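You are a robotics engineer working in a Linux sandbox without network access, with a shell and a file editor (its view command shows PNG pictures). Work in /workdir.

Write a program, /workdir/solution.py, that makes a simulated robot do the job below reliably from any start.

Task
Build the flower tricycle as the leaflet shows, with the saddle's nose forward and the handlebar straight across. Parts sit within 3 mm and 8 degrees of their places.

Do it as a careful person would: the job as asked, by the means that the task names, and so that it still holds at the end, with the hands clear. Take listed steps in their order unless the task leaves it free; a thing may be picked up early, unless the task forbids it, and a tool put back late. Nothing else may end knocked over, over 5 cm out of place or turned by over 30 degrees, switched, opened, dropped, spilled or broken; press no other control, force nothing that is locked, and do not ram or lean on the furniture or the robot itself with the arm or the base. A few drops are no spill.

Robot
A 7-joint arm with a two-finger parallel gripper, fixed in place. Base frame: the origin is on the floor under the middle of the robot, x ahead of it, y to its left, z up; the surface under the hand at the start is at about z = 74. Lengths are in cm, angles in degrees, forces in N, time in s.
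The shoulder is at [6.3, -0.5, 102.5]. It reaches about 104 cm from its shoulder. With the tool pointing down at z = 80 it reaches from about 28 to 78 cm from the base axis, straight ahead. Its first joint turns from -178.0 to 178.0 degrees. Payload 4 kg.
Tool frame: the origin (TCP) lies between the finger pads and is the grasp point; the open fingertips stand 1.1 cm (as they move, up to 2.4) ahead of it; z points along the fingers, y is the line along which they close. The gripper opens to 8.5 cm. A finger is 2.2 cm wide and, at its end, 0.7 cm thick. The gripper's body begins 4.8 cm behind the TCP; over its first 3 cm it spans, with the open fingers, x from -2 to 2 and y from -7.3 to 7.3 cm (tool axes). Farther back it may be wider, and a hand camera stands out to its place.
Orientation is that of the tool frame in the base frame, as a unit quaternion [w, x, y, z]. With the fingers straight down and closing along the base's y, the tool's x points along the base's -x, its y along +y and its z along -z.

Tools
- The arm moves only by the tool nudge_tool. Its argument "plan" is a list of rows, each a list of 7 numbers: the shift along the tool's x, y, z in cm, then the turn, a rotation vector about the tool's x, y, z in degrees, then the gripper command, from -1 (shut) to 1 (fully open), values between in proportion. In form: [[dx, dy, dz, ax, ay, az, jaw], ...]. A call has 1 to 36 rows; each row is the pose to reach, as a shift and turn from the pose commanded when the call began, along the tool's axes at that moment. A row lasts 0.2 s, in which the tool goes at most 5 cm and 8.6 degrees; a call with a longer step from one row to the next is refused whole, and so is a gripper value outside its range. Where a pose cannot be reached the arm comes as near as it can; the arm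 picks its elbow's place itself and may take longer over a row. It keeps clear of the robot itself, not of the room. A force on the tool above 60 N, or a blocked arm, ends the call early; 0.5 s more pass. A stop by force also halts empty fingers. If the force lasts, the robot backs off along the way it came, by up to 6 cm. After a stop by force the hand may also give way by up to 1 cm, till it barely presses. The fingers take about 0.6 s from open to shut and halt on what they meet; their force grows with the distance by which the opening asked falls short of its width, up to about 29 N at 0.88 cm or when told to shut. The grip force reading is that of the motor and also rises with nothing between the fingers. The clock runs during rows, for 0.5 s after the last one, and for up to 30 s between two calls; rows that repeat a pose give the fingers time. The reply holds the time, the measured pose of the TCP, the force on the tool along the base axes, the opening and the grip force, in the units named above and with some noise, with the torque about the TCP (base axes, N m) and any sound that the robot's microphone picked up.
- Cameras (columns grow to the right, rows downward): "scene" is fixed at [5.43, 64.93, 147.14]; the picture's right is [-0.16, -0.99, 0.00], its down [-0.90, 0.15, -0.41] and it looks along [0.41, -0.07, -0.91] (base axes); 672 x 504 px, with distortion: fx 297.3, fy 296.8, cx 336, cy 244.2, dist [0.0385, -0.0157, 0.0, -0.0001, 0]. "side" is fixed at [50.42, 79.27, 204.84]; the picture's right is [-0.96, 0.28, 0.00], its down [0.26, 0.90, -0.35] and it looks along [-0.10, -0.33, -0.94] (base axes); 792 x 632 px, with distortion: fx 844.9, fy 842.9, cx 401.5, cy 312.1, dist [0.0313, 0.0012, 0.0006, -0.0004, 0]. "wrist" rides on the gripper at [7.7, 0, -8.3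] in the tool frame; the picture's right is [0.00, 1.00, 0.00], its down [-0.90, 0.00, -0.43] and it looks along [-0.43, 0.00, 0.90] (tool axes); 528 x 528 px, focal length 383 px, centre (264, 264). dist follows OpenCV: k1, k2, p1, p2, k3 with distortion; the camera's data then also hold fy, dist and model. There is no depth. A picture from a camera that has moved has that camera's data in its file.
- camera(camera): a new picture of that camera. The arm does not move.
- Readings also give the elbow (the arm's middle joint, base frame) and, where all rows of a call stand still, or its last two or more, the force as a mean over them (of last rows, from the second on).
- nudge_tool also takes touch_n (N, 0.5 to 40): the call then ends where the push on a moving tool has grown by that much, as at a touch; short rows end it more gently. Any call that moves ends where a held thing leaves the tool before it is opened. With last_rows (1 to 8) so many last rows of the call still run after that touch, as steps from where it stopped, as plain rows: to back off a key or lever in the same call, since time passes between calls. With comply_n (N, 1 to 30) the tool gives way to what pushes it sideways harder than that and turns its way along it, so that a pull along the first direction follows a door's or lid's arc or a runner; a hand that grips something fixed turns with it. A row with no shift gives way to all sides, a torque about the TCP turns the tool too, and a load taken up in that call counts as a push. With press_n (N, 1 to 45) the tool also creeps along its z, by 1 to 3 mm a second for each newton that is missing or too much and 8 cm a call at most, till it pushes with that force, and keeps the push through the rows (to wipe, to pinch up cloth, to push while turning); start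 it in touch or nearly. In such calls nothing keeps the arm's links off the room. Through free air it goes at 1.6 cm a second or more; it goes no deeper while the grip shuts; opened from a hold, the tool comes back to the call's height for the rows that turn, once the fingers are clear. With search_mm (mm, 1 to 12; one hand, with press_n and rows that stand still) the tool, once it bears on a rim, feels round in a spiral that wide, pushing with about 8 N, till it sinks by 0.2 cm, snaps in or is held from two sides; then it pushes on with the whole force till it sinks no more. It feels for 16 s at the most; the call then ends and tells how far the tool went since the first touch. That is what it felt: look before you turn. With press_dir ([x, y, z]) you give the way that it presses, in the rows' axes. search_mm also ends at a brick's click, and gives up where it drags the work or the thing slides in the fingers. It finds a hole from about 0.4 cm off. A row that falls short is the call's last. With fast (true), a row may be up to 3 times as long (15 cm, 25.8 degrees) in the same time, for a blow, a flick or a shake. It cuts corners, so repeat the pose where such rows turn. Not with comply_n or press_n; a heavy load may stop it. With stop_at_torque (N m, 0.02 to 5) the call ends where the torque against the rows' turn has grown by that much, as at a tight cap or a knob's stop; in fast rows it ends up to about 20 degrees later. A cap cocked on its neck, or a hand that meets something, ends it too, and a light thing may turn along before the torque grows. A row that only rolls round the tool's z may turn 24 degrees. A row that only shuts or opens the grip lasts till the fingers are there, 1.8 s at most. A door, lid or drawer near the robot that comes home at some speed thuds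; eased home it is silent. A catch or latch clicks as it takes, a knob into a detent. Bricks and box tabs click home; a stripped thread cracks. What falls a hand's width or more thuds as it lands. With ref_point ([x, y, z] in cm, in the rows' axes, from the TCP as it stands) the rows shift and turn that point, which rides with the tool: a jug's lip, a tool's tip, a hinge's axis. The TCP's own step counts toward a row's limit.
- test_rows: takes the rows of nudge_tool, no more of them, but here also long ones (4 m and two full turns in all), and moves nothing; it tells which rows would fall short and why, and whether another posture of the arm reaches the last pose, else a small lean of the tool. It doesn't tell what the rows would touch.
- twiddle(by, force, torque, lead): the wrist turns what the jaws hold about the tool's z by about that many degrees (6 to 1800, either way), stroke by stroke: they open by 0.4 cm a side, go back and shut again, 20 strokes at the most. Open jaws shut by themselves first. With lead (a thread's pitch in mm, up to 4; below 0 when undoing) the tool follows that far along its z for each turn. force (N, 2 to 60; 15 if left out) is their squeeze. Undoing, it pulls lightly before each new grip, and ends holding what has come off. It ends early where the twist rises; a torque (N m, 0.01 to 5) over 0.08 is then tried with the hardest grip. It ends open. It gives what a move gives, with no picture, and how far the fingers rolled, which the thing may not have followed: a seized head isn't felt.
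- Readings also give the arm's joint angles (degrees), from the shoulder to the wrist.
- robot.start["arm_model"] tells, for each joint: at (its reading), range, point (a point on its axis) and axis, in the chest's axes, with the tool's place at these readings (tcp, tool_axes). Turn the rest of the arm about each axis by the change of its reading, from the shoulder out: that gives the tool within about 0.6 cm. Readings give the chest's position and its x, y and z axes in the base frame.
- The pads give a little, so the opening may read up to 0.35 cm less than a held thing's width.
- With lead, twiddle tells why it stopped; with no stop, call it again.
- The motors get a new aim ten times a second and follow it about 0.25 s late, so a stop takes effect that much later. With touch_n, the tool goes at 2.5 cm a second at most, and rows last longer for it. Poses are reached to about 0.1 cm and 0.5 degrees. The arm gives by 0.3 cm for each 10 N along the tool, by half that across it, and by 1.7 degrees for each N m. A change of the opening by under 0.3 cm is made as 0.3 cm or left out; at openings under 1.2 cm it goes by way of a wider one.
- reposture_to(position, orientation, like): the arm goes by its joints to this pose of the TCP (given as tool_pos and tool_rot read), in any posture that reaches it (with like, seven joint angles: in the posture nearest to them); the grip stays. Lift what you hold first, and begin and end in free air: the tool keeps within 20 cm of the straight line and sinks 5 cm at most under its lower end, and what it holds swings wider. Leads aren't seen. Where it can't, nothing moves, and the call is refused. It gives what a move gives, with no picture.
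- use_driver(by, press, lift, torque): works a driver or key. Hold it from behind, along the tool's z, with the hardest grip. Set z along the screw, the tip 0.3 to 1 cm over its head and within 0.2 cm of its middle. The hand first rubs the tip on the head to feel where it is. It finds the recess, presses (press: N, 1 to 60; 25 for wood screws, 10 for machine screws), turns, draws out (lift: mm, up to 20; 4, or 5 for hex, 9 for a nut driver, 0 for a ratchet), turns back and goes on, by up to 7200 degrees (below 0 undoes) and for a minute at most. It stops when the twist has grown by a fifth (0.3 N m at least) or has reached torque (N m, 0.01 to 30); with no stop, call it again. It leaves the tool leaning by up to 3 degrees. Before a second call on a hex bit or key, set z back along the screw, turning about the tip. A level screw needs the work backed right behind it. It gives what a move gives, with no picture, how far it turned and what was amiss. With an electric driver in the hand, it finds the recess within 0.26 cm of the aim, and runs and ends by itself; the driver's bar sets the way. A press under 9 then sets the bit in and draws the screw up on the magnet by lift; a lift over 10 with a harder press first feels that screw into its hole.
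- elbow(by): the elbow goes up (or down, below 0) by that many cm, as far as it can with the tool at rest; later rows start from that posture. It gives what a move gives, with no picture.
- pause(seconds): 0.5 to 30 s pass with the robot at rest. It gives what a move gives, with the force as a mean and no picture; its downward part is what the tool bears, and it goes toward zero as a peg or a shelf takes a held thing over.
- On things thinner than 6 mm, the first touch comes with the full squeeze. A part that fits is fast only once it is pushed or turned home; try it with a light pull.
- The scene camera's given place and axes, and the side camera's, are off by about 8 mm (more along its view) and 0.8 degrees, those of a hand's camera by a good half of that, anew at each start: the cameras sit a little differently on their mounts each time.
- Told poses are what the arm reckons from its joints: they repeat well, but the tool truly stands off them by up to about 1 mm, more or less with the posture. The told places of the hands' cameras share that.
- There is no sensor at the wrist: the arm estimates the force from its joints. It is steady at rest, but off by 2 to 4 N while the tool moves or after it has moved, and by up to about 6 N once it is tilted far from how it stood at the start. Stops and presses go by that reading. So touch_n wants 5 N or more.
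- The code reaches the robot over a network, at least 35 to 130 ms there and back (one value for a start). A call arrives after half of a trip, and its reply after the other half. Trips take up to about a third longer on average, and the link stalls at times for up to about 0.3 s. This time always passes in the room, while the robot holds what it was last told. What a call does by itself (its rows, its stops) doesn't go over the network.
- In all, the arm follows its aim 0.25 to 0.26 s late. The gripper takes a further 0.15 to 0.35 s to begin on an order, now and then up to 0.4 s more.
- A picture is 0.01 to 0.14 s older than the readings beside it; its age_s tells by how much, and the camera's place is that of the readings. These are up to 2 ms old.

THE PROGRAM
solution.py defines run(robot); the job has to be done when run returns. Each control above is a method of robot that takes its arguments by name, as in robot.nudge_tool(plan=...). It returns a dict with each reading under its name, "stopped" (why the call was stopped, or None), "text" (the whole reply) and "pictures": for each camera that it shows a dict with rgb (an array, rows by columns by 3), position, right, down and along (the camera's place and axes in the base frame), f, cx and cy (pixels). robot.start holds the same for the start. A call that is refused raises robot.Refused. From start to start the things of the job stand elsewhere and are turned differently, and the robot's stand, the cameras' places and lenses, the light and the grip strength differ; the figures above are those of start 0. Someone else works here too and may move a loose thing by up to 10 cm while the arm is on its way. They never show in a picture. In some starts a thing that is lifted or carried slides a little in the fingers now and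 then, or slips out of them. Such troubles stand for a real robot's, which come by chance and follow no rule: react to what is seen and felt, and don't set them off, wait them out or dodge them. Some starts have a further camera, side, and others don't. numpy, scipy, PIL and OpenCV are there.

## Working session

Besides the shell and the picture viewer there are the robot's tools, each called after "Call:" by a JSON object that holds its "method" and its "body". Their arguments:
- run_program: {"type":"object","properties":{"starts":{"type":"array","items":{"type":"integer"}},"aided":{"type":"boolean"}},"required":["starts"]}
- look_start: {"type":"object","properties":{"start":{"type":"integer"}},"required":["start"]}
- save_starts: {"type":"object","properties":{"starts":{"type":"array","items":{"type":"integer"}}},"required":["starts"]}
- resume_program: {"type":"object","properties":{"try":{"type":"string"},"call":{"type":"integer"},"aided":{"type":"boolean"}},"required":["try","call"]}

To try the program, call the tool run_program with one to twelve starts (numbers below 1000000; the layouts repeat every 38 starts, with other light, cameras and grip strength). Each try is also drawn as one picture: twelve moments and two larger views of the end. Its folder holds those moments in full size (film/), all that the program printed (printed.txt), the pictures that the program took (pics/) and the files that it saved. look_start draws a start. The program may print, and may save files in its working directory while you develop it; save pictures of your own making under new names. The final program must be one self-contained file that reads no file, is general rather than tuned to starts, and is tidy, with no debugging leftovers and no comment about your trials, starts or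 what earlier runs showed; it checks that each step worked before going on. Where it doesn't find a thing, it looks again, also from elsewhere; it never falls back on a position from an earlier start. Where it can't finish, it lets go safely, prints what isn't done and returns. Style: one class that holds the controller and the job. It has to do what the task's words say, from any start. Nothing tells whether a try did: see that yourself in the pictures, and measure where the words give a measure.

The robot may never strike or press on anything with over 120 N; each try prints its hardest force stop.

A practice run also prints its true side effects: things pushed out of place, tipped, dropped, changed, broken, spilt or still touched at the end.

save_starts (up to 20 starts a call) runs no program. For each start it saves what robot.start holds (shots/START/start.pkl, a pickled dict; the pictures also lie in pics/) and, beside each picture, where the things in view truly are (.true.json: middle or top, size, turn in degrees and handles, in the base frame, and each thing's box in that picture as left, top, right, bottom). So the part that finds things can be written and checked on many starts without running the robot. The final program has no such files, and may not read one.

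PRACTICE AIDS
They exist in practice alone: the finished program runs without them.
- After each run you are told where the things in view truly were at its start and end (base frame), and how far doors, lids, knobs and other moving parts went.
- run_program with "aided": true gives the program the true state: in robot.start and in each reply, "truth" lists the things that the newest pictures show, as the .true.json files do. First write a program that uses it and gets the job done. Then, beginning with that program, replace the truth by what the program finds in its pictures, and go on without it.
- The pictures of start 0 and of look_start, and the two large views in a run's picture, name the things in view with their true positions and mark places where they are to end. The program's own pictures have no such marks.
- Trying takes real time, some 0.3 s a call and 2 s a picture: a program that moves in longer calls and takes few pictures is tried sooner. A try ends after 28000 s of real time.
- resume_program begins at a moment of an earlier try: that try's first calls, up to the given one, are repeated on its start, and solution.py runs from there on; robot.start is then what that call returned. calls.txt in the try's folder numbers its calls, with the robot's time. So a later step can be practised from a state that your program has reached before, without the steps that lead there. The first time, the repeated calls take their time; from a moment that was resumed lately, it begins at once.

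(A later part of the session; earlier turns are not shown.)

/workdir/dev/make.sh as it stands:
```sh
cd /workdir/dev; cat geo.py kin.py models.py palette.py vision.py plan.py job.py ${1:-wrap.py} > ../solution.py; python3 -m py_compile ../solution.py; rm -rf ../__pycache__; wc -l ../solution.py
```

```bash
cd /workdir; sed -n 820,1200p dev/job.py
```

```text
                best = (self.plan(part, aside, best.cost if best else 50.0) or best
                        or self.plan(part, altered(aside, goals=pose(TIPPING * Z) @ aside.goals), 50.0))
            if best:
                break
        return best

    def plan_shove(self, part):
        """Where the shut fingers come down and where they end, to push a part out of a tight spot; or None."""
        own, cloud, boxes = apply(part.pose, part.body.cloud), self.obstacles(part), swept(hand_boxes(0, 0), -5 * Z)
        middle, floor = own.mean(0), max(own[:, 2].min(), self.table)
        around, choices, best = cKDTree(cloud[cloud[:, 2] > floor + 0.3]), [], (np.inf, None)
        for way, length in itertools.product(range(0, 360, 15), SHOVES):
            end = middle + length * heading(way)
            gaps = around.query(own[::3] + np.linspace(0.1, 1, 10)[:, None, None] * (end - middle))[0].min(1)
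            cost = (3 * (gaps < 0.25).sum() - 2 * min(gaps[-1], 4) - min(around.query(end + 6 * Z)[0], 8) - length
                    + 0.2 * abs(np.linalg.norm(end[:2]) - 54))
            if self.inside_table(end) > min(8, self.inside_table(middle)):
                choices += [(cost + 3 * abs(side) + abs(tilt) / 30, way, length, yaw, tilt, side)
                            for yaw in range(0, 360, 45) for tilt in (0, -30, 30, 50, 65) for side in (0, -0.7, 0.7)]
        for cost, way, length, yaw, tilt, side in sorted(choices):
            if cost > best[0] - 2:
                break
            push, tool = heading(way), pose(rotation=axes_from(-Z, heading(way + yaw)) @ turn(Y * tilt))
            place = middle + side * heading(way + 90) - fingertip(0) * tool[:3, 2]
            tool = shifted(tool, [*place[:2], floor + 0.25 - height_of(tool, 0)])
            if room_for(boxes, tool, own)[:FINGER_BOXES].min() > 0.1 or crowding(cloud, [(boxes, tool)]) == np.inf:
                continue
            back = next(by for by in itertools.count(1, 0.25) if room_for(boxes, shifted(tool, -by * push), own).min() > 0.3)
            first, last = shifted(tool, -back * push), shifted(tool, (length - back) * push)
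            cost += crowding(cloud, [(boxes, between(first, last, k / 4)) for k in range(5)])
            if cost < best[0] and (cost := cost + self.posture_cost(self.way_to_grasp(first))) < best[0]:
                best = cost, (first, last)
        return best[1]

    def nearer_places(self, frame):
        """If a seat lies at the end of the arm's reach, the free places nearer by to which the frame can slide."""
        mouths = np.array([apply(frame.pose, slot.seat[:3, 3] - slot.way * (slot.stroke + 0.35))
                           for slot in self.steps if slot.kind == 'wheel' and not slot.part] or [frame.pose[:3, 3]])
        wrists = mouths + Z * (self.arm.hand + 3.3) - self.arm.shoulder
        farthest = max(wrists, key=np.linalg.norm)
        if np.linalg.norm(farthest) < self.arm.upper + self.arm.fore - 1.5:
            return None
        around = cKDTree(self.obstacles(frame, *[slot.part for slot in self.slots]))
        goals, costs = [], []
        for length, way in itertools.product((4.4, 3.0, 1.8), range(-45, 46, 15)):
            shift = -length * heading(bearing(farthest) + way)
            room = min(around.query(apply(frame.pose, frame.body.cloud) + shift * share)[0].min() for share in (0.5, 1))
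            goals.append(shifted(frame.pose, shift))
            costs.append(2 * (4.4 + shift @ unit(farthest)) + 15 * max(0, 1 - room))
        return SimpleNamespace(slot=None, goals=np.array(goals), costs=np.array(costs), way=-Z, stroke=0, known={})

    # ------------------------------------------------------------ handling

    def come_to(self, stops):
        """Takes the hand to the first of the poses, in a posture in which it can go on to the others."""
        posture = best_posture(self.arm, stops)
        try:
            if posture is None:
                raise Stuck('a pose is out of reach')
            self.travel(stops[0], posture[1][0])
        except Stuck:
            self.spurned.append(stops[-1])
            raise

    def carry_to(self, stops):
        """Brings the held part near its seat: slowly and low where it can, else by the joints and high up."""
        posture = best_posture(self.arm, stops)
        path = posture and self.low_way(stops[1], posture[1][1])
        if path:
            for k, leg in enumerate(np.array_split(path, 1 + int(sum(gap(A, B)[1] for A, B in zip(path, path[1:])) / 40))):
                stopped = k % 2 == 0 and not self.glance() or self.move(*leg, pace=1.8)
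                self.check_held()
                if stopped:
                    break
                self.lift_elbow()
            if (np.array(gap(self.tool, path[-1])) < (0.6, 3)).all():
                return
        self.come_to(stops)

    def close_in(self, plan):
        """Brings the open fingers round the part, picture by picture."""
        part, grasp, width, views = plan.part, plan.grasp, plan.width, []
        part.pose = plan.lying
        self.come_to(self.way_to_grasp(part.pose @ grasp))
        self.clear_view()
        for near in (False, True):
            if near:
                self.opening = min(width + SPARE, OPEN)
                self.glide(*self.way_to_grasp(part.pose @ grasp)[:2])
            views.append(self.look())
            self.keep_track(views[-1], part)
            earlier = part.pose
            if not (self.slot_of(part) and self.locate_mounted(self.slot_of(part), views)):
                self.unmount(part)
                self.locate(part, views)
            rolled = (part.pose - earlier)[:3, 3] * [1, 1, 0]
            if near and part.kind == 'pin' and 0.25 < np.linalg.norm(rolled) < 1.5 and self.in_the_open(part):
                part.pose = shifted(part.pose, 1.2 * rolled)
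            if (gap(part.pose, earlier)[0] > (2.5 if near else 7) or gap(part.pose, plan.lying)[1] > 20
                    or height_of(part.pose @ grasp, width) < self.table
                    or self.crowding_at_grasp(part.body, part.pose, grasp, width, self.obstacles(part), SLACK) == np.inf):
                part.surprises += 1
                self.spurned += [plan.lying @ grasp] * (part.surprises > 2)
                raise Stuck(f'the {part.kind} lies otherwise than planned for')
        _, near, tool = self.way_to_grasp(part.pose @ grasp)
        if gap(self.tool, near)[0] > 0.3:
            self.glide(near)
        if self.move(tool, pace=0.5, touch_n=9) and gap(self.tool, tool)[0] > 0.3:
            self.spurned.append(tool)
            self.move(near)
            raise Stuck(f'the fingers met something on their way to the {part.kind}')

    def grip(self, plan):
        """Closes the fingers on the part where a last picture shows it."""
        part, grasp, width = plan.part, plan.grasp, plan.width
        self.close_in(plan)
        seen = self.judge(part.body, part.pose, [self.look()], STILL, self.others(part), (8, 5, 3, 2, 2))
        if seen.colour < 0.12:
            self.back_out(part, width)
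            raise Stuck(f'the {part.kind} is no longer between the fingers')
        part.pose = seen.pose
        aside = (part.pose @ grasp - self.tool)[:3, 3] * [1, 1, 0]
        if np.linalg.norm(aside) > 0.25:
            self.move(shifted(self.aim, aside), pace=0.5)
        off = difference(part.body, inverse(self.tool) @ part.pose, inverse(grasp))
        self.set_jaws(width - (SOFT_BITE if part.body.soft else BITE))
        if part.body.soft and self.squeeze < 9:
            self.set_jaws(self.opening - 0.3)
        if abs(self.width - width + 0.1) > 0.45:
            self.spurned.append(self.tool)
            self.back_out(part, width)
            raise Stuck(f'the fingers did not close on the {part.kind}')
        part.first_grip = part.grip = shifted(turned(part.body, inverse(grasp), off[4] * Y), off[:3] * [1, 0, 1])
        self.held, part.width, part.misses = part, width, 0

    def back_out(self, part, width):
        self.set_jaws(width + SPARE)
        self.move(self.aim @ pose((0, 0, -5)))
        part.lost = not self.slot_of(part)

    def unmount(self, part):
        if self.slot_of(part):
            self.slot_of(part).part = None

    def take(self, plan):
        self.tried, plan.part.doubtful = plan.part, not self.slot_of(plan.part)
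        self.grip(plan)
        plan.part.doubtful = False
        self.unmount(plan.part)
        self.glide(shifted(self.aim, 3 * Z), pace=0.8)

    def let_go(self):
        """Opens the fingers a little and draws them back."""
        part = self.held
        self.set_jaws(part.width + LET_GO)
        self.held = None
        self.set_pose(part, self.tool @ part.grip)
        self.move(self.aim @ pose((0, 0, -5)), pace=1.2)

    def put_down(self, plan):
        part = self.held
        self.carry_to(self.way_to_seat(plan.goal @ plan.grasp, plan.target))
        view = self.look()
        self.keep_track(view)
        self.measure_grip([view])
        _, before, mouth, tool = self.way_to_seat(plan.goal @ inverse(part.grip), plan.target)
        if not self.lines_clear([self.tool, before], 0.5):
            raise Stuck('the free place was taken')
        self.glide(before, mouth)
        self.move(tool, pace=0.2, touch_n=7)
        self.let_go()
        part.doubtful = self.settled(part.body, plan.goal) is None

    def sight(self, plan, views):
        """Takes a picture, and gives the way to the seat for the frame and the grip as they now are."""
        part, slot, planned = self.held, plan.target.slot, plan.goal @ plan.grasp
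        views.append(self.look())
        self.locate(self.frame, views, apply(self.frame.pose, slot.seat[:3, 3]))
        self.measure_grip(views)
        home = self.nearest_seat(slot, planned @ part.grip) @ inverse(part.grip)
        distance, swing = gap(home, planned)
        if distance > 3 or swing > 20:
            raise Stuck('the frame or the grip is not as planned for')
        return self.way_to_seat(home, self.seat_of(slot))

    def insert(self, plan):
        """Brings the held part to the mouth of its seat, picture by picture, and pushes it home."""
        part, slot, views = self.held, plan.target.slot, []
        self.carry_to(self.way_to_seat(plan.goal @ plan.grasp, plan.target))
        for stop in (1, 2, 2):
            stops = self.sight(plan, views)
            if stop == 1:
                self.keep_track(views[-1], self.frame)
            if (height_of(stops[-1], part.width) < self.table or
                    self.crowding_at_seat(stops[-1], part.width, self.seat_of(slot), self.obstacles(), SLACK) == np.inf):
                raise Stuck('the hand has no room at the seat')
            self.glide(stops[stop], pace=2.0)
        self.push_home(plan, stops[-1])
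        if self.sits_right(slot) and not self.sits_right(slot, play=0.15):
            self.reseat(slot)

    def touch_down(self, spot, rims):
        """Lifts the held peg over the heights at which it may meet a rim, and lowers it at a spot; tells whether it sank."""
        above = shifted(spot, Z * (max(rims) + 0.4 - spot[2, 3]))
        self.move(shifted(self.aim, Z * (above - self.aim)[2, 3]), above, pace=0.5)
        self.move(shifted(spot, -0.25 * Z), pace=0.3, touch_n=7)
        self.check_held()
        return self.tool[2, 3] < min(rims) - 0.6

    def feel_for(self, home, slot):
        """Touches down on a spiral of spots round the mouth of an upright seat; tells whether the peg went in.

        A peg also sinks beside a thin tube, but only the hole has a rim just beyond it."""
        spacing, on_tube = 0.09 if slot.kind == 'pin' else 0.15, self.held.kind in ('saddle', 'handlebar')
        rims = self.tool[2, 3], home[2, 3] + slot.stroke
        for k in range(1, 13):
            out = heading(137.5 * k + 50 * slot.misses)
            spot = shifted(home, out * spacing * math.sqrt(k))
            if self.touch_down(spot, rims):
                if on_tube and self.touch_down(shifted(spot, 0.55 * out), rims):
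                    home = shifted(home, -0.45 * out)
                elif not on_tube or self.touch_down(spot, rims):
                    return True
        return False

    def push_home(self, plan, home):
        """Pushes the held part in and lets go once a picture shows it home; else draws it out again.

        A level push can shove the frame along without being felt, so it is checked on the way. What jams near the
        end of one is let go, so that it settles in its holes and can be taken anew."""
        part, slot = self.held, plan.target.slot
        way, level, slot.part, slot.checked = self.seat_of(slot).way, not slot.upright, part, False
        aside = turn(way * 137 * slot.misses) @ Z * 0.12 * (level and slot.misses > 1)

        def short():
            return float((home - self.tool)[:3, 3] @ way)

        try:
            leeway = 0.6
            for left in [slot.stroke - 1.7] * (level and short() > 3) + [0] * (2 - level):
                self.move(shifted(home, way * ((0.05 if level else 0.25) - left) + aside * bool(left)), pace=0.3, touch_n=8)
                blocked = slot.misses and not level and short() > 0.6 * slot.stroke
                if blocked:
                    leeway = 1.0 if self.feel_for(home, slot) else 0.0
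                self.check_held()
                home = self.sight(plan, [])[-1]
                if blocked or not 0.2 < short() < left + 0.6:
                    break
            if short() > (2.0 if level else 0.45) or gap(shifted(self.tool, way * short()), home)[0] > leeway:
                slot.misses, part.misses = slot.misses + 1, part.misses + 1
                raise Stuck(f'the {part.kind} did not go in')
        except Stuck:
            if self.held:
                slot.part = None
                self.move(shifted(self.aim, -way * max(slot.stroke + 0.8 + level - short(), 0.5)), pace=0.8)
            raise
        self.let_go()
        self.inspect([slot], [self.look()])

    def reseat(self, slot):
        """Takes hold of a part that doesn't sit right in its slot, and pushes it home again."""
        part, target = slot.part, self.seat_of(slot)
        target.goals = self.nearest_seat(slot, levelled(part.body, part.pose))[None]
        plan = self.plan(part, target, 25.0)
        if plan is None:
            raise Stuck(f'there is no room to take the {part.kind} again')
        self.grip(plan)
        self.push_home(plan, self.sight(plan, [])[-1])

    def lower_and_let_go(self):
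        lowest = min(height_of(self.aim, self.held.width), self.load_at(self.aim)[:, 2].min())
        self.move(shifted(self.aim, Z * (self.table + 0.1 - lowest)), pace=0.5, touch_n=7)
        self.let_go()

    def put_away(self):
        """Frees the hand of a part for which there is no plan, on a bare spot of the table."""
        spot = self.free_spot(self.held)
        for yaw in (0, 60, -60):
            with contextlib.suppress(Stuck):
                self.travel(self.raised(pose(spot, axes_from(-Z, heading(bearing(spot) + yaw)))))
                self.lower_and_let_go()
            if not self.held:
                return
        raise Stuck('the hand found no place for what it holds')

    def shove(self, part):
        """Pushes a part that can't be gripped where it lies out into the open."""
        ends = self.plan_shove(part)
        if ends is None:
            self.doubted.append(part.pose[:2, 3])
            part.lost, part.pose, part.doubtful = True, None, False
            raise Unavailable(f'what looks like a {part.kind} lies out of reach')
        (first, last), (high, near, _) = ends, self.way_to_grasp(ends[0])
        self.come_to([high, near, first])
        self.spurned.append(first)
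        self.set_jaws(0)
        self.glide(near)
        if not self.move(first, pace=0.5, touch_n=9) or gap(self.tool, first)[0] < 0.5:
            self.move(last, pace=0.4, touch_n=9)
        part.pose, part.doubtful = shifted(part.pose, (self.tool - first)[:3, 3] * [1, 1, 0]), True
        self.move(self.aim @ pose((0, 0, -5)))

    def draw_frame_closer(self):
        target = self.nearer_places(self.frame)
        plan = target and self.plan(self.frame, target, 15.0)
        if plan:
            self.grip(plan)
            self.move(shifted(self.tool, (plan.goal - plan.lying)[:3, 3]), pace=0.4)
            self.let_go()

    # ------------------------------------------------------------ the steps

    def fetch(self, slot):
        """Takes up a part for the slot, and gives the plan for it; a part that can't be taken is pushed free."""
        for part in self.loose_parts(slot.kind):
            if part.doubtful:
                self.examine(part)
        self.draw_frame_closer()
        plan, parts = self.choose(slot), self.loose_parts(slot.kind)
        if plan:
            self.take(plan)
            return self.plan(self.held, plan.target, 50.0) or self.plan(self.held, self.aside_of(self.held), 50.0)
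        if not parts:
            raise Unavailable(f'no {slot.kind} was found')
        self.examine(parts[0])
        if not parts[0].lost and self.choose(slot) is None:
            self.shove(parts[0])
        return None

    def advance(self, slot):
        """Does the next thing that brings the slot's part nearer to its seat."""
        self.recover([slot.kind, 'frame'])
        if slot.part:
            self.inspect([slot])
            if slot.part and not self.sits_right(slot):
                self.reseat(slot)
            return
        if self.held and self.held.kind != slot.kind:
            self.put_away()
        plan = self.choose(slot) if self.held else self.fetch(slot)
        if plan and plan.target.slot:
            self.insert(plan)
        elif plan:
            self.put_down(plan)
        elif self.held:
            self.put_away()

    def fill(self, slot):
        """Does one step of the leaflet; tells whether it worked."""
        patience = 24
        while patience > 0 and not self.sits_right(slot):
            try:
                self.advance(slot)
            except (Stuck, self.robot.Refused, ValueError) as trouble:
                print(f'{slot.name}: {trouble}')
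                patience -= 5 * isinstance(trouble, Unavailable)
            patience -= 1
        return self.sits_right(slot)

    def build(self):
        """Builds the tricycle, checks it, and says what isn't done."""
        try:
            self.survey()
            for _ in range(3):
                if not all(self.fill(slot) for slot in self.steps):
                    break
                self.inspect(self.steps)
                if all(self.sits_right(slot) for slot in self.steps):
                    break
        except (Stuck, self.robot.Refused, ValueError) as trouble:
            print(f'Stopped: {trouble}')
        if self.held:
            try:
                self.put_away()
            except Stuck:
                self.lower_and_let_go()
        self.rise()
        undone = [slot.name for slot in self.steps if not self.sits_right(slot)]
        print('Not done: ' + ', '.join(undone) if undone else 'The tricycle is built.')
```

```bash
cd /workdir; cat dev/plan.py; cat dev/models.py
```

```text
# ---------------------------------------------------------------- grasps

STAND = [(16, z) for z in range(72, 93, 2)] + [(12, 94), (9, 97)]  # radii and heights of the robot's own stand
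SPARE = 1.1  # how much wider than the part the jaws stand as they go round it


def levelled(body, T):
    """For a round part, the same pose spun about its axis so that its y is level."""
    if not body.round or abs(T[2, 2]) > 0.99:
        return T
    return pose(T[:3, 3], axes_from(T[:3, 2], Z))


@functools.cache
def hand_corners(width):
    corners = corners_of(hand_boxes(width, min(width + SPARE, 8.5)))
    corners = corners[ConvexHull(corners).vertices]
    return np.column_stack([corners, np.ones(len(corners))])


def height_of(tools, width):
    """The height of the hand's lowest point, for tool poses [..., 4, 4]."""
    return (tools[..., 2, :] @ hand_corners(width).T).min(-1)


def tilt_cost(tools, width, table):
    """The cost of the hand's tilt, more where the camera gets low; endless where the hand would touch the table."""
    tilt = np.degrees(np.arccos(np.clip(-tools[..., 2, 2], -1, 1)))
    cost = (tilt / 45) ** 2 + (np.maximum(0, -tools[..., 2, 0] - 0.55) / 0.2) ** 2
    return np.where((height_of(tools, width) > table + 0.1) & (tilt < 96), cost, np.inf)


def carrying_cost(start, tools):
    """The cost of how far the hand has to go and to turn from one pose to each of the others."""
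    turning = (3 - (tools[:, :3, :3] * start[:3, :3]).sum((1, 2))) / 4
    return 0.6 * turning + np.linalg.norm(tools[:, :3, 3] - start[:3, 3], axis=1) / 60


def blindness(grasp, length):
    """The cost of a grasp in which the camera looks down the part's axis, so that its head hides the peg."""
    return 6 * np.clip((48 - angle(apply(grasp, CAMERA_PLACE) + length * Z, Z)) / 25, 0, 1)


def pinches_of(body, T):
    """Grips on the outermost points of a part that lies at T, or of its head; they serve only to move it aside."""
    grips = []
    for points, way in itertools.product((body.corners, body.corners[body.corners[:, 2] > 0.72]), range(0, 180, 10)):
        closing = heading(way) @ T[:3, :3]
        along = points @ closing
        ends = np.array([points[np.abs(along - end) < 0.03].mean(0) for end in (along.min(), along.max())])
        skew = angle(ends[1] - ends[0], closing)
        if skew < 25 and np.ptp(along) < 7.5:
            grips.append(SimpleNamespace(middle=ends.mean(0), closing=closing, width=round(np.ptp(along), 1),
                                         patch=ends - ends.mean(0), cost=7 + skew / 5, floors=()))
    return grips


def grasps_of(body, T, table, pinches):
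    """The ways to take a part that lies at T: [(cost, tool pose in the part's frame, width)], cheapest first."""
    found = []
    down = -T[2, :3]
    for grip in body.grips + (pinches_of(body, T) if pinches else []):
        if abs(grip.closing @ down) > 0.6:
            continue
        steepest = unit(down - grip.closing * (grip.closing @ down))
        tip = fingertip(grip.width)
        for closing, swing in itertools.product((grip.closing, -grip.closing), np.arange(-75, 76, 7.5)):
            along = turn(closing * swing) @ steepest
            axes = np.column_stack([np.cross(closing, along), closing, along])
            offsets = np.array([(x, 0, depth - tip) for x in np.arange(-3, 4) * 0.28 for depth in (0.35, 0.7, 1.1)])
            tools = np.tile(pose(rotation=axes), (len(offsets), 1, 1))
            tools[:, :3, 3] = grip.middle + offsets @ axes.T
            for level, height in [(T, table), *grip.floors]:
                lacking = np.maximum(height + 0.22 - height_of(level @ tools, grip.width), 0)
                offsets[:, 2] -= lacking / max(-level[2, :3] @ along, 0.1)
                tools[:, :3, 3] = grip.middle + offsets @ axes.T
            patch = grip.patch @ axes - offsets[:, None]
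            inset = np.minimum(1.1 - np.abs(patch[..., 0]), tip - patch[..., 2])
            covered = np.clip(inset / 0.4 + 0.2, 0, 1).mean(1)
            costs = grip.cost + 6 * (1 - covered) + 0.6 * np.abs(offsets[:, 0]) + tilt_cost(T @ tools, grip.width, table)
            found += [(costs[k], tools[k], grip.width) for k in np.unique(offsets.round(2), True, axis=0)[1]
                      if covered[k] > 0.3 and np.isfinite(costs[k])]
    return sorted(found, key=lambda f: f[0])


def swept(boxes, by):
    """Boxes that hold these ones all along a shift."""
    return boxes + np.array([np.minimum(by, 0), np.maximum(by, 0)])


def room_for(boxes, T, cloud):
    """The distance from each of the hand's boxes to the cloud, as far as it is under 2.5 cm."""
    local = T[:3, :3].T @ cloud.T - (T[:3, 3] @ T[:3, :3])[:, None]
    distances = []
    for group in (boxes[:FINGER_BOXES], boxes[FINGER_BOXES:]):
        near = ((local > group[:, 0].min(0)[:, None] - 2.5) & (local < group[:, 1].max(0)[:, None] + 2.5)).all(0)
        points = local[:, near]
        outside = np.maximum(np.maximum(group[:, 0, :, None] - points, points - group[:, 1, :, None]), 0)
        distances.append(np.sqrt((outside ** 2).sum(1).min(1, initial=2.5 ** 2)))
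    return np.concatenate(distances)


def crowding(cloud, placings, slack=0.0):
    """The cost of how close the hand comes to the cloud in these (boxes, pose) pairs; the fingers may come closest."""
    cost = 0.0
    for boxes, T in placings:
        distances = room_for(boxes, T, cloud) + slack
        fingers, body = distances[:FINGER_BOXES].min() - 0.12, distances[FINGER_BOXES:].min() - 0.5
        if min(fingers, body) < 0:
            return np.inf
        cost = max(cost, 5 * max(0, 1 - min(fingers, body) / 0.6) ** 2 + 1 - body / 2)
    return cost


def cells_of(points):
    """Where points lie on a map of the room with cells of half a cm."""
    return tuple(np.clip(2 * points[:, :2] + 256, 0, 511).astype(int).T)


def relief_of(cloud, table):
    """The map of how high things stand, each made 1.5 cm wider all round."""
    heights = np.full((512, 512), table)
    np.maximum.at(heights, cells_of(cloud), cloud[:, 2])
    return cv2.dilate(heights, cv2.getStructuringElement(cv2.MORPH_ELLIPSE, (7, 7)))


def points_in(boxes):
    return np.vstack([np.stack(np.meshgrid(*[np.linspace(a, b, 2 + int((b - a) / 1.2)) for a, b in zip(*box)]), -1).reshape(-1, 3)
                      for box in boxes])


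def add_up(cost, more_costs, limit):
    """The sum of the costs, worked out only as long as it stays under the limit."""
    while cost < limit and (more := next(more_costs, None)) is not None:
        cost += more
    return cost


def key_of(numbers):
    return (numbers * 20).round().astype(int).tobytes()


def nearest_alike(body, T, near):
    """Of the poses in which a part looks as at T, the one turned least from near."""
    best = min((T @ same for same in body.alike), key=lambda A: gap(A, near)[1])
    return pose(best[:3, 3], axes_from(best[:3, 2], near[:3, 0])) if body.round else best


# ---------------------------------------------------------------- the kit (each part's z is along its peg or axis)

def peg(length, radius, tip, colour, drawn=True):
    return lathe([(-length, tip), (-length + 1.9 * (radius - tip), radius), (0, radius)], colour, drawn=drawn)


def knob(low, high, radius, below, above, colour, **placing):
    """A cylinder with rounded edges."""
    return lathe([(low, radius - below), (low + 0.3 * below, radius - 0.3 * below), (low + below, radius),
                  (high - above, radius), (high - 0.3 * above, radius - 0.3 * above), (high, radius - above)],
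                 colour, **placing)


REAR, FRONT, SEAT, HEAD = (-8.81, 0, 6.13), (8.72, 0, 6.02), (-2.0, 0, 10.8), (2.8, 0, 13.0)
BOARD, PLATFORM, PEG_Y, PIN_Y, HUB_Y, EYE_Y = 1.4, 7.9, 1.95, 7.61, 5.47, 2.6
SPINS = [pose(rotation=Z * spin) for spin in range(0, 360, 15)]
HOLDER_TOP, BLOCK_TOP, RACK_PITCH, RACK_AXIS, REST_AXIS = 3.4, 2.42, 6.5, 5.1, 2.1


def frame_pieces():
    rear, front = np.array(REAR), np.array(FRONT)
    fork = np.array([HEAD[0], 0, 9.26])
    pieces = [slab(rounded(13.97, 6.75, 2.15), 0, BOARD, 'walnut'),
              lathe([(-8.6, 0.33), (-8.2, 0.5), (8.2, 0.5), (8.6, 0.33)], 'wood', rear, Y),
              rod(rear - 3.86 * Y, rear + 3.86 * Y, 0.77, 'gold'), rod((REAR[0], 0, BOARD), rear, 0.5, 'gold'),
              box((REAR[0] - 2, REAR[0] + 2), (-3.5, 3.5), (PLATFORM - 0.3, PLATFORM), 'pale'),
              rod((SEAT[0], 0, BOARD), SEAT, 0.68, 'gold'), hole(SEAT, Z, 0.365),
              rod((HEAD[0], 0, 8.7), HEAD, 0.68, 'gold'), hole(HEAD, Z, 0.365),
              rod(rear, (SEAT[0], 0, 6.2), 0.5, 'gold'), rod((SEAT[0], 0, 6.2), (HEAD[0], 0, 9.64), 0.5, 'gold'),
              rod(fork - 2.6 * Y, fork + 2.6 * Y, 0.47, 'gold'),
              rod(front - 1.7 * Y, front - EYE_Y * Y, 1.12, 'gold', 24),
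              rod(front + 1.7 * Y, front + 3.15 * Y, 1.12, 'gold', 24)]
    for side in (-1, 1):
        stud = np.array([REAR[0], side * PEG_Y, PLATFORM])
        pieces += [rod(stud, stud + Z, 0.32, 'wood'), hole(rear + [0, side * PIN_Y, 0.48], Z, 0.2),
                   rod(fork + side * 2.155 * Y, front + [-0.7, side * 2.155, 0.4], 0.395, 'gold'),
                   box(FRONT[0] + side * 2.81 + np.array([-0.45, 0.45]), (-1.36, 1.36), (BOARD, 2.0), 'walnut')]
    return pieces


def saddle_pieces():
    def outline(inset):
        arcs = [((1.84, 0.24), 0.36, 0, 71.5), ((-1.14, 0.72), 0.845, 71.5, 180),
                ((-1.14, -0.72), 0.845, 180, 288.5), ((1.84, -0.24), 0.36, 288.5, 360)]
        return [np.array(centre) + (radius - inset) * heading(a)[:2]
                for centre, radius, first, last in arcs for a in np.linspace(first, last, 5)]
    levels = [(0.6, 0.27), (0.67, 0.085), (0.83, 0), (1.49, 0), (1.675, 0.085), (1.76, 0.27)]
    seat = [[(*p, z) for p in outline(inset)] for z, inset in levels]
    return [peg(2.05, 0.346, 0.22, 'wood'), lathe([(0, 0.605), (0.6, 0.605)], 'gold'), loft(seat, 'black')]


def wheel_pieces():
    rim = lathe([(-0.69, 4.38), (-0.57, 4.49), (0.57, 4.49), (0.69, 4.38)], 'brown', count=48)
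    faces = [lathe([(0.6, 3.76), (0.73, 3.76)], 'white', axis=side * Z, count=32) for side in (-1, 1)]
    return [rim, *faces, lathe([(-1.59, 1.0), (1.59, 1.0)], 'wood'), hole(1.59 * Z, Z, 0.56), hole(-1.59 * Z, -Z, 0.56)]


def holder_pieces():
    weave = slab(rounded(2.08, 4.0, 2.03), 0, 3.15, 'gold')
    weave.crease[:] = False
    return [weave, slab(rounded(1.83, 3.8, 1.82), 3.05, HOLDER_TOP, 'moss'),
            *[hole((0, side * PEG_Y, HOLDER_TOP), Z, 0.37) for side in (-1, 1)]]


def rack_pieces():
    pieces = [box((-4.5, 4.5), (-9, 9), (0, 0.6), 'wood')]
    for k in (-1, 0, 1):
        pieces += [box((-3.3, 3.3), k * RACK_PITCH + side * np.array([0.78, 1.3]), (0.6, 2.0), 'wood', False)
                   for side in (-1, 1)]
    return pieces


def rest_pieces():
    """The axle's rest; the axle lies along x with the inner face of its head at x = 1.15."""
    pieces = [box((-4, 4), (-2, 2), (0, 0.3), 'wood'), box((1.8, 2.5), (-1.6, 1.6), (0.3, 1.1), 'wood', False),
              box((-2.95, -2.25), (-1.6, 1.6), (0.3, 1.6), 'wood', False)]
    return pieces + [box((x, x + 0.6), (side * 0.55, side * 1.05), (0.3, 2.2), 'wood', False)
                     for x in (-0.05, -3.55) for side in (-1, 1)]


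def leaflet_pieces():
    """The leaflet leans back along its y."""
    sheet = [[(-21, y, z), (21, y, z), (21, y + 0.2, z), (-21, y + 0.2, z)] for y, z in [(-9.65, 0), (3.8, 26.5)]]
    prop = [[(-15, a, z), (15, a, z), (15, b, z), (-15, b, z)] for a, b, z in [(-8, 9.65, 0), (0.5, 1.0, 19)]]
    return [loft(sheet, 'print'), loft(prop, 'white', False)]


def finger_shape(opening):
    """What the hand's camera sees of the fingers and the palm."""
    boxes = hand_boxes(opening, opening)[:FINGER_BOXES // 2]
    return shape([box(xs, side * np.maximum(ys, opening / 2), zs, 'black', False)
                  for xs, ys, zs in boxes.transpose(0, 2, 1) for side in (-1, 1)]
                 + [box((-1, 1), (-3.5, 3.5), (-8, -4.6), 'black', False)])


def strip_shape(opening):
    """The light strips on the edges of the finger pads, on which the hand's camera is checked."""
    tip = fingertip(opening)
    return shape([box((1.1, 1.11), side * (opening / 2 + np.array([0.19, 0.7])), (tip - 3.76, tip - 0.33), 'any')
                  for side in (-1, 1)])


def surface_of(body, spacing):
    """Points spread over the outside of a shape, with their normals and colours; each stands for spacing squared."""
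    chance = np.random.default_rng(0)
    points, normals, colours = [], [], []
    for piece in body.pieces:
        if not len(piece.quads):
            continue
        a, b, c, d, normal = piece.quads.transpose(1, 0, 2)
        ends = np.cumsum(np.linalg.norm(np.cross(d - a, c - b), axis=1) / 2) / spacing ** 2
        k = np.searchsorted(ends, np.arange(0.5, ends[-1]))
        order = np.arange(len(k))[:, None] + chance.integers(1000)
        u, v = order * 0.7548777 % 1, order * 0.5698403 % 1
        first, second = (np.linalg.norm(e[k], axis=1, keepdims=True) + 1e-6 for e in (b - a, d - c))
        v = (np.sqrt(first ** 2 + v * (second ** 2 - first ** 2) + 1e-12) - first + 1e-6 * v) / (second - first + 1e-6)
        v = np.clip(np.where(np.abs(second - first) < 1e-3, order * 0.5698403 % 1, v), 0, 1)
        points.append((a[k] + u * (b - a)[k]) * (1 - v) + (c[k] + u * (d - c)[k]) * v)
        normals.append(normal[k])
        colours += [piece.colour] * len(k)
    points, normals = np.vstack(points), np.vstack(normals)
    depth = np.maximum.reduceat((points + 0.01 * normals) @ body.planes[:, :3].T - body.planes[:, 3], body.firsts, axis=1)
    outside = depth.min(1) > 0
    return SimpleNamespace(points=points[outside], normals=normals[outside], colours=np.array(colours)[outside],
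                           area=spacing ** 2)


def rest_pose(body, up, height=None, yaws=range(0, 360, 15), handy=False):
    """A way to lie on a level top at z = 0: the direction in the shape that points up, and its origin's height.

    Where the shape's z isn't upright, its peg points along x. Parts are put aside only in handy rests."""
    up = unit(up)
    rotation = axes_from(up, -Z if abs(up[2]) < 0.99 else X).T
    lowest = (body.corners @ up).min()
    return SimpleNamespace(pose=pose(Z * (-lowest if height is None else height), rotation), up=up, yaws=yaws, handy=handy)


def leaning(way, degrees):
    return np.asarray(way) * math.sin(math.radians(degrees)) + Z * math.cos(math.radians(degrees))


def flat_grip(middle, closing, width, across, sizes, cost=0.0, floors=()):
    """A grip on two opposite faces; the patch is what the pads should cover, across and along them.

    Floors are faces of the part that the fingertips stay over: (the pose in which the face is on top, its height)."""
    grid = np.linspace(-1, 1, 5)
    patch = [a * sizes[0] * np.asarray(across) + b * sizes[1] * np.cross(closing, across) for a in grid for b in grid]
    return SimpleNamespace(middle=np.array(middle, float), closing=np.array(closing, float), width=width,
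                           patch=np.array(patch), cost=cost, floors=floors)


def rod_grips(middle, axis, width, half_length, cost=0.0, floors=()):
    """The grips from all sides on a round piece."""
    return [flat_grip(middle, turn(axis * spin) @ X, width, axis, (half_length, 0), cost, floors) for spin in range(0, 180, 15)]


def describe_handling(kit):
    """Adds the key colours and their area, the rests, the grips, and the turns that leave each part the same."""
    half, once, side = range(0, 180, 15), [0], heading(71.5)
    flanks = [-side, -side * [1, -1, 1]]
    spins, halves, flips = SPINS, SPINS[::12], (np.eye(4), pose(rotation=X * 180))
    handling = {
        'leaflet': (['print'], 500, [dict(up=Z)], [], []),
        'frame': (['walnut'], 250, [dict(up=Z)],
                  [flat_grip(np.subtract(top, 1.3 * Z), Y, 1.36, Z, (1.0, 0), k) for k, top in enumerate((SEAT, HEAD))], []),
        'block': (['wood'], 250, [dict(up=Z, yaws=half)], [], []),
        'rack': (['wood'], 70, [dict(up=Z, yaws=half)], [], []),
        'rest': (['wood'], 16, [dict(up=Z)], [], []),
        'wheel': (['brown', 'white'], 20,
                  [dict(up=X, height=RACK_AXIS, yaws=half), dict(up=X, yaws=half, handy=True), dict(up=Z, yaws=once),
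                   dict(up=leaning(X, 15), yaws=range(0, 360, 30))],
                  [flat_grip(radius * heading(a), Z, 1.46, heading(a), (0.9, 0.8), cost)
                   for a in range(0, 360, 15) for radius, cost in ((2.55, 0), (3.25, 1.5))]
                  + [g for flip in flips for g in rod_grips(1.25 * flip[:3, 2], Z, 2.0, 0.3, 4, [(flip, 0.73)])],
                  [flip @ spin for flip in flips for spin in spins]),
        'pin': (['red'], 2.5,
                [dict(up=X, handy=True), dict(up=Z, height=BLOCK_TOP, yaws=once), dict(up=Z, yaws=once),
                 dict(up=-Z, yaws=once)],
                [*rod_grips(1.55 * Z, Z, 1.58, 0.43), flat_grip(0.3 * Z, Z, 3.99, X, (0.15, 0.15), 4)], spins),
        'axle': (['blue'], 3.4, [dict(up=X, height=REST_AXIS), dict(up=leaning(X, 84.7), handy=True), dict(up=-Z, yaws=once)],
                 rod_grips(1.05 * Z, Z, 1.99, 0.5), spins),
        'holder': (['moss', 'gold'], 26,
                   [dict(up=Z, yaws=half, handy=True), dict(up=X, handy=True), dict(up=-Z, yaws=half)],
                   [flat_grip(2.3 * Z, X, 4.1, Y, (0.8, 0.9)), flat_grip(1.1 * Z, X, 4.1, Y, (0.8, 0.9), 1),
                    flat_grip(1.7 * Z, Y, 7.85, X, (0.1, 1.0), 4)], halves),
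        'rose': (['rose', 'stem'], 9.5,
                 [dict(up=Z, yaws=once), dict(up=Z, height=BLOCK_TOP, yaws=once), dict(up=-Z, yaws=once),
                  dict(up=leaning(X, 64), handy=True), dict(up=leaning(X, 85), handy=True)],
                 rod_grips(1.5 * Z, Z, 3.45, 0.55), spins),
        'saddle': (['black'], 6.5,
                   [dict(up=Z, height=BLOCK_TOP), dict(up=-Z), dict(up=X, handy=True), dict(up=-X)]
                   + [dict(up=heading(corner)) for corner in (-32, 32)] + [dict(up=leaning(X, tilt)) for tilt in (-56, 58)]
                   + [dict(up=leaning(flank, tilt), handy=tilt == 90) for flank in flanks for tilt in (90, 72)],
                   [flat_grip((0.105, 0, 1.2), X, 4.17, Y, (0.28, 0.42)),
                    flat_grip((-1.14, 0, 1.2), Y, 3.1, X, (0, 0.42), 1),
                    *[flat_grip((0.12, k * 0.29, 1.2), heading(-k * 17.7), 4.31, Z, (0.42, 0), 1.5) for k in (-1, 1)],
                    *[flat_grip((*at, 1.2), Z, 1.11, X, (0.3, 0.3), 3) for at in [(1.5, 0), (-1.2, 1), (-1.2, -1)]]],
                   [np.eye(4)]),
        'handlebar': (['gold'], 9,
                      [dict(up=Z, height=BLOCK_TOP, yaws=half), dict(up=X, handy=True)],
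                      [flat_grip(3.1 * Z, X, 1.18, Y, (0.8, 0.5)), *rod_grips(1.4 * Z, Z, 1.19, 0.8, 3)], halves)}
    for kind, (keys, area, rests, grips, alike) in handling.items():
        body = kit[kind]
        body.keys, body.key_area, body.grips, body.alike = keys, area, grips, alike or [np.eye(4)]
        body.is_part, body.round, body.soft = bool(alike), len(alike) > 2, kind in ('holder', 'rose')
        body.rests = [rest_pose(body, **rest) for rest in rests]


def make_kit():
    caps = [knob(3.06, 4.38, 0.728, 0.22, 0.27, 'white', at=3.39 * Z, axis=side * Y) for side in (-1, 1)]
    kit = {
        'frame': frame_pieces(), 'wheel': wheel_pieces(), 'saddle': saddle_pieces(), 'rack': rack_pieces(),
        'rest': rest_pieces(), 'leaflet': leaflet_pieces(),
        'pin': [peg(1.74, 0.185, 0.06, 'brass'), lathe([(0, 0.38), (0.71, 0.38)], 'red'),
                knob(0.71, 2.29, 0.79, 0.41, 0.31, 'red')],
        'axle': [lathe([(-5.12, 0.27), (-4.77, 0.497), (0, 0.497)], 'wood'), knob(0, 1.87, 0.976, 0.44, 0.24, 'blue')],
        'rose': [peg(2.0, 0.335, 0.19, 'stem'), lathe([(0, 0.6), (0.4, 1.12)], 'stem'),
                 lathe([(0.4, 1.05), (0.6, 1.3), (0.95, 1.57), (1.99, 1.78), (2.4, 0.85)], 'rose')],
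        'holder': holder_pieces(),
        'handlebar': [peg(2.0, 0.346, 0.22, 'wood'), rod((0, 0, 0), 3.39 * Z, 0.595, 'gold'),
                      rod((0, -3.06, 3.39), (0, 3.06, 3.39), 0.585, 'gold'), *caps],
        'block': [box((-10, 10), (-7, 7), (0, BLOCK_TOP), 'wood')]}
    kit = {kind: shape(pieces) for kind, pieces in kit.items()}
    for body in kit.values():
        body.skin = surface_of(body, body.radius / 14)
        body.cloud = np.vstack([surface_of(body, max(0.3, body.radius / 30)).points, body.corners])
    describe_handling(kit)
    return kit


def make_slot(name, kind, place, axis, way, stroke):
    """A part's seat on the frame, the way that it goes in, and how far."""
    return SimpleNamespace(name=name, kind=kind, seat=pose(place, axes_from(axis, X)), way=np.array(way, float),
                           upright=bool(way[2] < -0.5), stroke=stroke, part=None, checked=False, misses=0)


def make_steps():
    """The leaflet's steps in their order."""
    rear, sides = np.array(REAR), (('left', 1), ('right', -1))
    return [*[make_slot(f'{name} rear wheel', 'wheel', rear + side * HUB_Y * Y, Y, -side * Y, 4.7) for name, side in sides],
            *[make_slot(f'{name} linchpin', 'pin', rear + [0, side * PIN_Y, 0.5], Z, -Z, 1.7) for name, side in sides],
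            make_slot('front wheel', 'wheel', (FRONT[0], 0, BOARD + 4.49), Y, -Z, 2.3),
            make_slot('front axle', 'axle', (FRONT[0], -EYE_Y, BOARD + 4.54), -Y, Y, 5.2),
            make_slot('flower holder', 'holder', (REAR[0], 0, PLATFORM), Z, -Z, 1.0),
            *[make_slot(f'{name} rose', 'rose', (REAR[0], side * PEG_Y, PLATFORM + HOLDER_TOP), Z, -Z, 2.0)
              for name, side in sides],
            make_slot('saddle', 'saddle', SEAT, Z, -Z, 2.0), make_slot('handlebar', 'handlebar', HEAD, Z, -Z, 2.0)]
```

```bash
cd /workdir; sh dev/make.sh; sh dev/L 037_start250 145 260 200
```

```text
2409 ../solution.py
145 nud 4 [36.38,51.91,77.58] F[0.0,-1.6,0.5] w 1.59 21.9 
146 nud 5 {'touch_n': 7} [36.39,51.89,76.87] F[0.8,-0.3,-0.1] w 1.59 21.3 
147 nud 3 [36.39,51.89,76.87] F[0.9,-0.2,0.1] w 2.48 0.1 
148 nud 6 [37.13,51.77,81.83] F[0.7,-1.7,-0.3] w 2.48 0.1 
148 PLAN right linchpin to head tube cost 6.9 w 1.58 -8 82 cpu 1
149 nud 4 [37.2,51.71,95.52] F[2.1,-0.8,0.5] w 2.48 0.1 
150 rep 0 [34.6,48.06,95.51] F[0.7,-1.8,2.1] w 2.48 0.2 [ 61 36 -4 73 10 68 106]
151 nud 3 [34.59,48.07,95.6] F[0.3,-2.6,1.4] w 8.53 0.0 
152 locate pin 1 moved [-2.7,0.39,-0.02,-0.01,-0.06,-0.61] err [0.01,-0.01,0.05] tilt 90/90
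152 PRINT right linchpin: the pin lies otherwise than planned for
153 rep 0 [35.71,50.73,96.1] F[-0.7,-0.9,0.8] w 8.53 0.1 [ 61 40 2 64 0 73 -84]
154 EXAMINED pin [33.26,52.37,74.85] err [-0.02,-0.0,0.05] tilt 90/90 settled True cpu 0
154 PLAN right linchpin to table cost 9.4 w 1.58 -7 -8 cpu 6
155 rep 0 [32.42,48.38,95.62] F[1.2,0.3,1.7] w 8.53 0.1 [ 57 39 0 67 -7 77 -62]
156 locate pin 1 moved [-1.19,0.14,-0.0,-0.0,-0.02,0.25] err [-0.01,0.03,0.05] tilt 90/90
156 PRINT right linchpin: the pin lies otherwise than planned for
157 rep 0 [33.22,51.47,96.15] F[-1.8,-2.3,0.8] w 8.53 0.1 [ 63 40 1 64 1 75 -84]
158 EXAMINED pin [31.69,52.5,74.85] err [0.02,0.03,0.05] tilt 90/90 settled True cpu 0
158 PLAN right linchpin to table cost 13.2 w 1.58 30 30 cpu 6
159 rep 0 [32.65,48.4,95.69] F[0.4,1.8,-2.5] w 8.53 0.0 [ 47 51 -3 52 -22 96 127]
160 locate pin 1 moved [-2.57,0.32,0.0,0.0,0.01,-0.91] err [0.05,0.05,0.05] tilt 90/90
160 PRINT right linchpin: the pin lies otherwise than planned for
161 rep 0 [30.52,52.23,96.12] F[-0.2,-0.7,0.4] w 8.53 0.1 [ 66 40 1 64 0 76 -84]
163 rep 0 [29.66,54.42,96.09] F[1.5,-0.8,1.3] w 8.53 0.1 [66 42 -1 61 1 76 -6]
165 rep 0 [27.38,53.94,96.09] F[-0.2,-0.3,0.2] w 8.53 0.3 [67 40 -2 64 0 75 73]
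166 EXAMINED pin [26.88,53.06,74.86] err [0.0,0.09,0.06] tilt 90/90 settled True cpu 3
166 PLAN right linchpin to table cost 23.9 w 3.9 0 0 cpu 12
167 rep 0 [23.11,50.63,95.53] F[0.7,0.6,2.0] w 8.53 0.1 [70 35 -1 75 1 70 38]
168 locate pin 1 moved [-0.01,-0.03,-0.0,0.0,0.01,-0.17] err [-0.0,0.06,0.05] tilt 90/90
169 nud 7 [26.95,52.0,81.71] F[-0.7,-1.3,1.5] w 5.0 0.1 
170 locate pin 2 moved [0.03,0.02,-0.01,-0.0,-0.0,0.22] err [0.03,0.08,0.04] tilt 90/90
171 nud 11 {'touch_n': 9} [26.9,52.04,76.77] F[0.9,0.7,0.6] w 5.0 0.1 
173 nud 3 [26.91,52.03,76.8] F[1.4,-0.2,0.7] w 2.92 0.3 
174 nud 3 [26.91,52.04,76.8] F[1.1,0.3,0.6] w 5.04 0.1 
175 nud 3 [26.92,51.98,81.79] F[1.1,0.5,-0.7] w 5.04 0.0 
175 PRINT right linchpin: the fingers did not close on the pin
176 nud 4 [26.93,51.97,95.53] F[0.2,0.2,-0.9] w 5.04 0.1 
177 rep 0 [22.76,44.74,107.75] F[1.2,-0.6,2.7] w 5.04 0.1 [ 24 10 -56 101 21 48 -25]
178 nud 3 [22.75,44.75,107.75] F[1.1,-0.7,2.6] w 8.53 0.0 
180 rep 0 [28.25,52.37,96.08] F[-0.2,-1.7,3.3] w 8.53 0.1 [ 68 39 0 66 1 75 -84]
182 rep 0 [27.33,54.46,96.08] F[0.1,-0.6,0.5] w 8.53 0.1 [67 40 -2 63 2 75 -6]
184 rep 0 [25.08,53.92,96.08] F[0.4,0.0,0.5] w 8.53 0.2 [68 39 -2 66 0 74 73]
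185 EXAMINED pin [26.76,52.88,74.85] err [-0.0,0.07,0.15] tilt 90/87 settled True cpu 1
185 PLAN right linchpin to table cost 28.6 w 3.8 8 8 cpu 15
186 rep 0 [22.53,51.96,95.62] F[-0.5,-1.3,-0.3] w 8.53 0.1 [ 81 41 14 64 -6 83 -148]
187 locate pin 1 moved [-0.01,-0.05,0.01,-0.0,-0.01,-1.56] err [-0.01,0.01,0.15] tilt 90/87
188 nud 7 [26.47,52.68,81.79] F[-0.6,-0.7,1.8] w 4.92 0.1 
189 locate pin 2 moved [0.01,0.0,-0.0,0.01,0.02,-0.57] err [0.0,0.02,0.15] tilt 90/87
190 nud 11 {'touch_n': 9} [26.48,52.07,76.9] F[-1.8,1.1,0.6] w 4.92 0.0 
192 nud 3 [26.48,52.07,76.91] F[-1.5,0.9,0.9] w 2.84 0.1 
193 nud 3 [26.48,52.07,76.91] F[-1.7,1.2,0.8] w 4.92 0.1 
194 nud 3 [26.4,52.68,81.86] F[-1.2,-1.2,0.9] w 4.92 0.1 
194 PRINT right linchpin: the fingers did not close on the pin
195 nud 4 [26.38,52.68,95.6] F[0.3,-1.2,-0.3] w 4.92 0.1 
196 rep 0 [22.54,44.58,107.75] F[-0.6,-0.3,1.1] w 4.92 0.1 [ 23 10 -56 101 20 48 -24]
197 nud 3 [22.54,44.58,107.74] F[-0.4,-0.3,1.1] w 8.53 0.1 
199 rep 0 [28.2,52.47,96.1] F[-1.5,-0.6,1.7] w 8.53 0.0 [ 68 39 0 66 1 75 -85]
201 rep 0 [27.27,54.53,96.1] F[0.4,-1.7,1.5] w 8.53 0.0 [68 40 -2 64 1 75 -6]
203 rep 0 [25.11,54.03,96.13] F[-0.6,-0.9,0.5] w 8.53 0.1 [69 39 -2 66 0 74 74]
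204 EXAMINED pin [26.78,52.94,74.85] err [0.02,0.05,0.25] tilt 90/77 settled True cpu 1
204 PLAN right linchpin to table cost 32.9 w 3.7 0 0 cpu 15
205 rep 0 [22.59,51.49,95.51] F[0.9,1.3,2.4] w 8.53 0.0 [71 36 -2 74 1 71 27]
206 locate pin 1 moved [0.05,0.03,0.0,-0.01,-0.02,0.37] err [0.07,0.08,0.25] tilt 90/77
207 nud 7 [26.62,52.2,81.76] F[0.7,-0.5,0.5] w 4.84 0.1 
208 locate pin 2 moved [-0.02,0.07,0.0,0.02,0.04,3.23] err [0.04,0.15,0.26] tilt 90/77
209 nud 11 {'touch_n': 9} [26.62,52.26,76.83] F[-0.2,-0.3,2.3] w 4.84 0.0 
211 nud 3 [26.62,52.26,76.84] F[-0.1,-0.2,2.7] w 2.72 0.0 
212 nud 3 [26.61,52.26,76.84] F[-0.2,-0.2,2.5] w 4.84 0.1 
213 nud 3 [26.61,52.3,81.83] F[0.7,-0.3,0.9] w 4.84 0.0 
213 PRINT right linchpin: the fingers did not close on the pin
214 nud 4 [26.62,52.2,95.54] F[-0.6,-0.7,-0.5] w 4.84 0.1 
215 rep 0 [22.66,44.82,107.75] F[0.8,-0.4,1.8] w 4.84 0.0 [ 24 10 -56 101 20 48 -24]
216 nud 3 [22.67,44.8,107.67] F[1.0,-0.6,2.6] w 8.53 0.2 
218 rep 0 [28.45,52.55,96.05] F[1.8,-0.8,1.9] w 8.53 0.0 [ 67 39 -1 65 2 75 -85]
220 rep 0 [27.53,54.59,96.11] F[1.0,-0.4,-0.5] w 8.53 0.0 [68 41 -1 63 1 75 -6]
222 rep 0 [25.33,54.1,96.08] F[0.6,-0.4,0.7] w 8.53 0.1 [68 40 -2 65 0 75 73]
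223 EXAMINED pin [27.08,53.0,74.86] err [0.04,0.04,0.26] tilt 90/79 settled True cpu 1
223 PLAN right linchpin to table cost 27.2 w 1.8 -15 -15 cpu 17
224 rep 0 [23.85,49.79,95.66] F[0.7,0.2,0.0] w 8.53 0.0 [ 64 30 1 84 -13 61 -108]
225 locate pin 1 moved [0.03,-0.08,-0.0,0.0,0.0,-2.11] err [0.07,-0.04,0.25] tilt 90/79
225 PRINT right linchpin: the pin lies otherwise than planned for
226 rep 0 [28.58,52.56,96.1] F[-0.9,-1.4,1.0] w 8.53 0.1 [ 67 40 -1 65 2 76 -86]
228 rep 0 [27.63,54.7,96.12] F[-0.1,-1.0,1.1] w 8.53 0.0 [67 41 -2 62 2 75 -6]
230 rep 0 [25.45,54.1,96.11] F[-1.6,-0.2,0.4] w 8.53 0.0 [68 40 -2 65 0 75 73]
231 EXAMINED pin [27.08,53.0,74.86] err [0.04,0.04,0.26] tilt 90/79 settled True cpu 2
231 PLAN right linchpin to table cost 32.0 w 1.8 15 15 cpu 20
232 rep 0 [23.87,49.73,95.7] F[1.7,0.9,0.8] w 8.53 0.0 [ 60 30 -3 85 -14 60 74]
233 locate pin 1 moved [0.01,-0.05,-0.0,-0.01,-0.02,-3.52] err [0.05,-0.01,0.25] tilt 90/79
233 PRINT right linchpin: the pin lies otherwise than planned for
234 rep 0 [28.58,52.54,96.08] F[0.9,0.6,1.5] w 8.53 0.0 [ 68 39 1 65 1 75 -84]
236 rep 0 [27.67,54.66,96.06] F[1.2,-0.8,0.5] w 8.53 0.0 [67 41 -2 62 2 75 -6]
238 rep 0 [25.42,54.12,96.12] F[-0.1,0.4,0.4] w 8.53 0.1 [68 40 -2 65 0 75 73]
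239 EXAMINED pin [27.1,53.01,74.85] err [0.06,0.05,0.25] tilt 90/79 settled True cpu 2
239 PLAN right linchpin to table cost 32.2 w 1.8 -15 -15 cpu 16
240 rep 0 [23.97,49.77,95.61] F[-1.2,0.1,-0.6] w 8.53 0.1 [ 64 30 0 84 -12 61 -108]
241 locate pin 1 moved [-0.04,-0.05,0.01,-0.01,-0.01,-3.4] err [0.02,-0.0,0.25] tilt 90/79
241 PRINT right linchpin: the pin lies otherwise than planned for
242 rep 0 [28.5,52.54,96.09] F[0.1,-2.0,2.2] w 8.53 0.0 [ 67 40 0 65 2 76 -85]
244 rep 0 [27.58,54.72,96.04] F[-1.1,-2.3,0.9] w 8.53 0.1 [68 41 -1 62 1 75 -6]
246 rep 0 [25.42,54.2,96.12] F[-1.0,-1.3,0.8] w 8.53 0.1 [68 40 -2 65 0 75 73]
247 EXAMINED pin [27.07,53.01,74.85] err [0.03,0.05,0.25] tilt 90/79 settled True cpu 2
247 PLAN right linchpin to table cost 34.5 w 3.8 7 8 cpu 16
248 rep 0 [22.72,52.77,95.59] F[0.5,-1.3,1.0] w 8.53 0.1 [ 86 44 28 61 -16 86 -152]
249 locate pin 1 moved [-0.05,-0.11,0.01,-0.01,-0.01,-6.02] err [-0.02,-0.06,0.25] tilt 90/79
250 nud 7 [26.7,52.78,81.63] F[-1.0,-1.6,0.9] w 4.92 0.0 
251 locate pin 2 moved [-0.0,-0.02,-0.0,0.01,0.02,-0.48] err [-0.03,-0.08,0.25] tilt 90/79
252 nud 11 {'touch_n': 9} [26.55,52.16,76.71] F[-2.5,-0.4,2.1] w 4.92 0.2 
254 nud 3 [26.58,52.16,76.78] F[-1.6,-1.2,3.3] w 2.84 0.7 
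255 nud 3 [26.57,52.17,76.7] F[-2.3,-0.8,1.2] w 4.96 0.2 
256 nud 3 [26.64,52.88,81.64] F[-0.9,-0.6,1.4] w 4.96 0.1 
256 PRINT right linchpin: the fingers did not close on the pin
257 nud 4 [26.63,52.78,95.62] F[0.2,-1.8,-0.1] w 4.96 0.0 
258 rep 0 [22.77,44.58,107.71] F[1.0,0.8,2.4] w 4.96 0.0 [ 24 10 -56 101 20 48 -24]
259 nud 3 [22.77,44.59,107.7] F[0.8,0.8,2.3] w 8.53 0.1 
```

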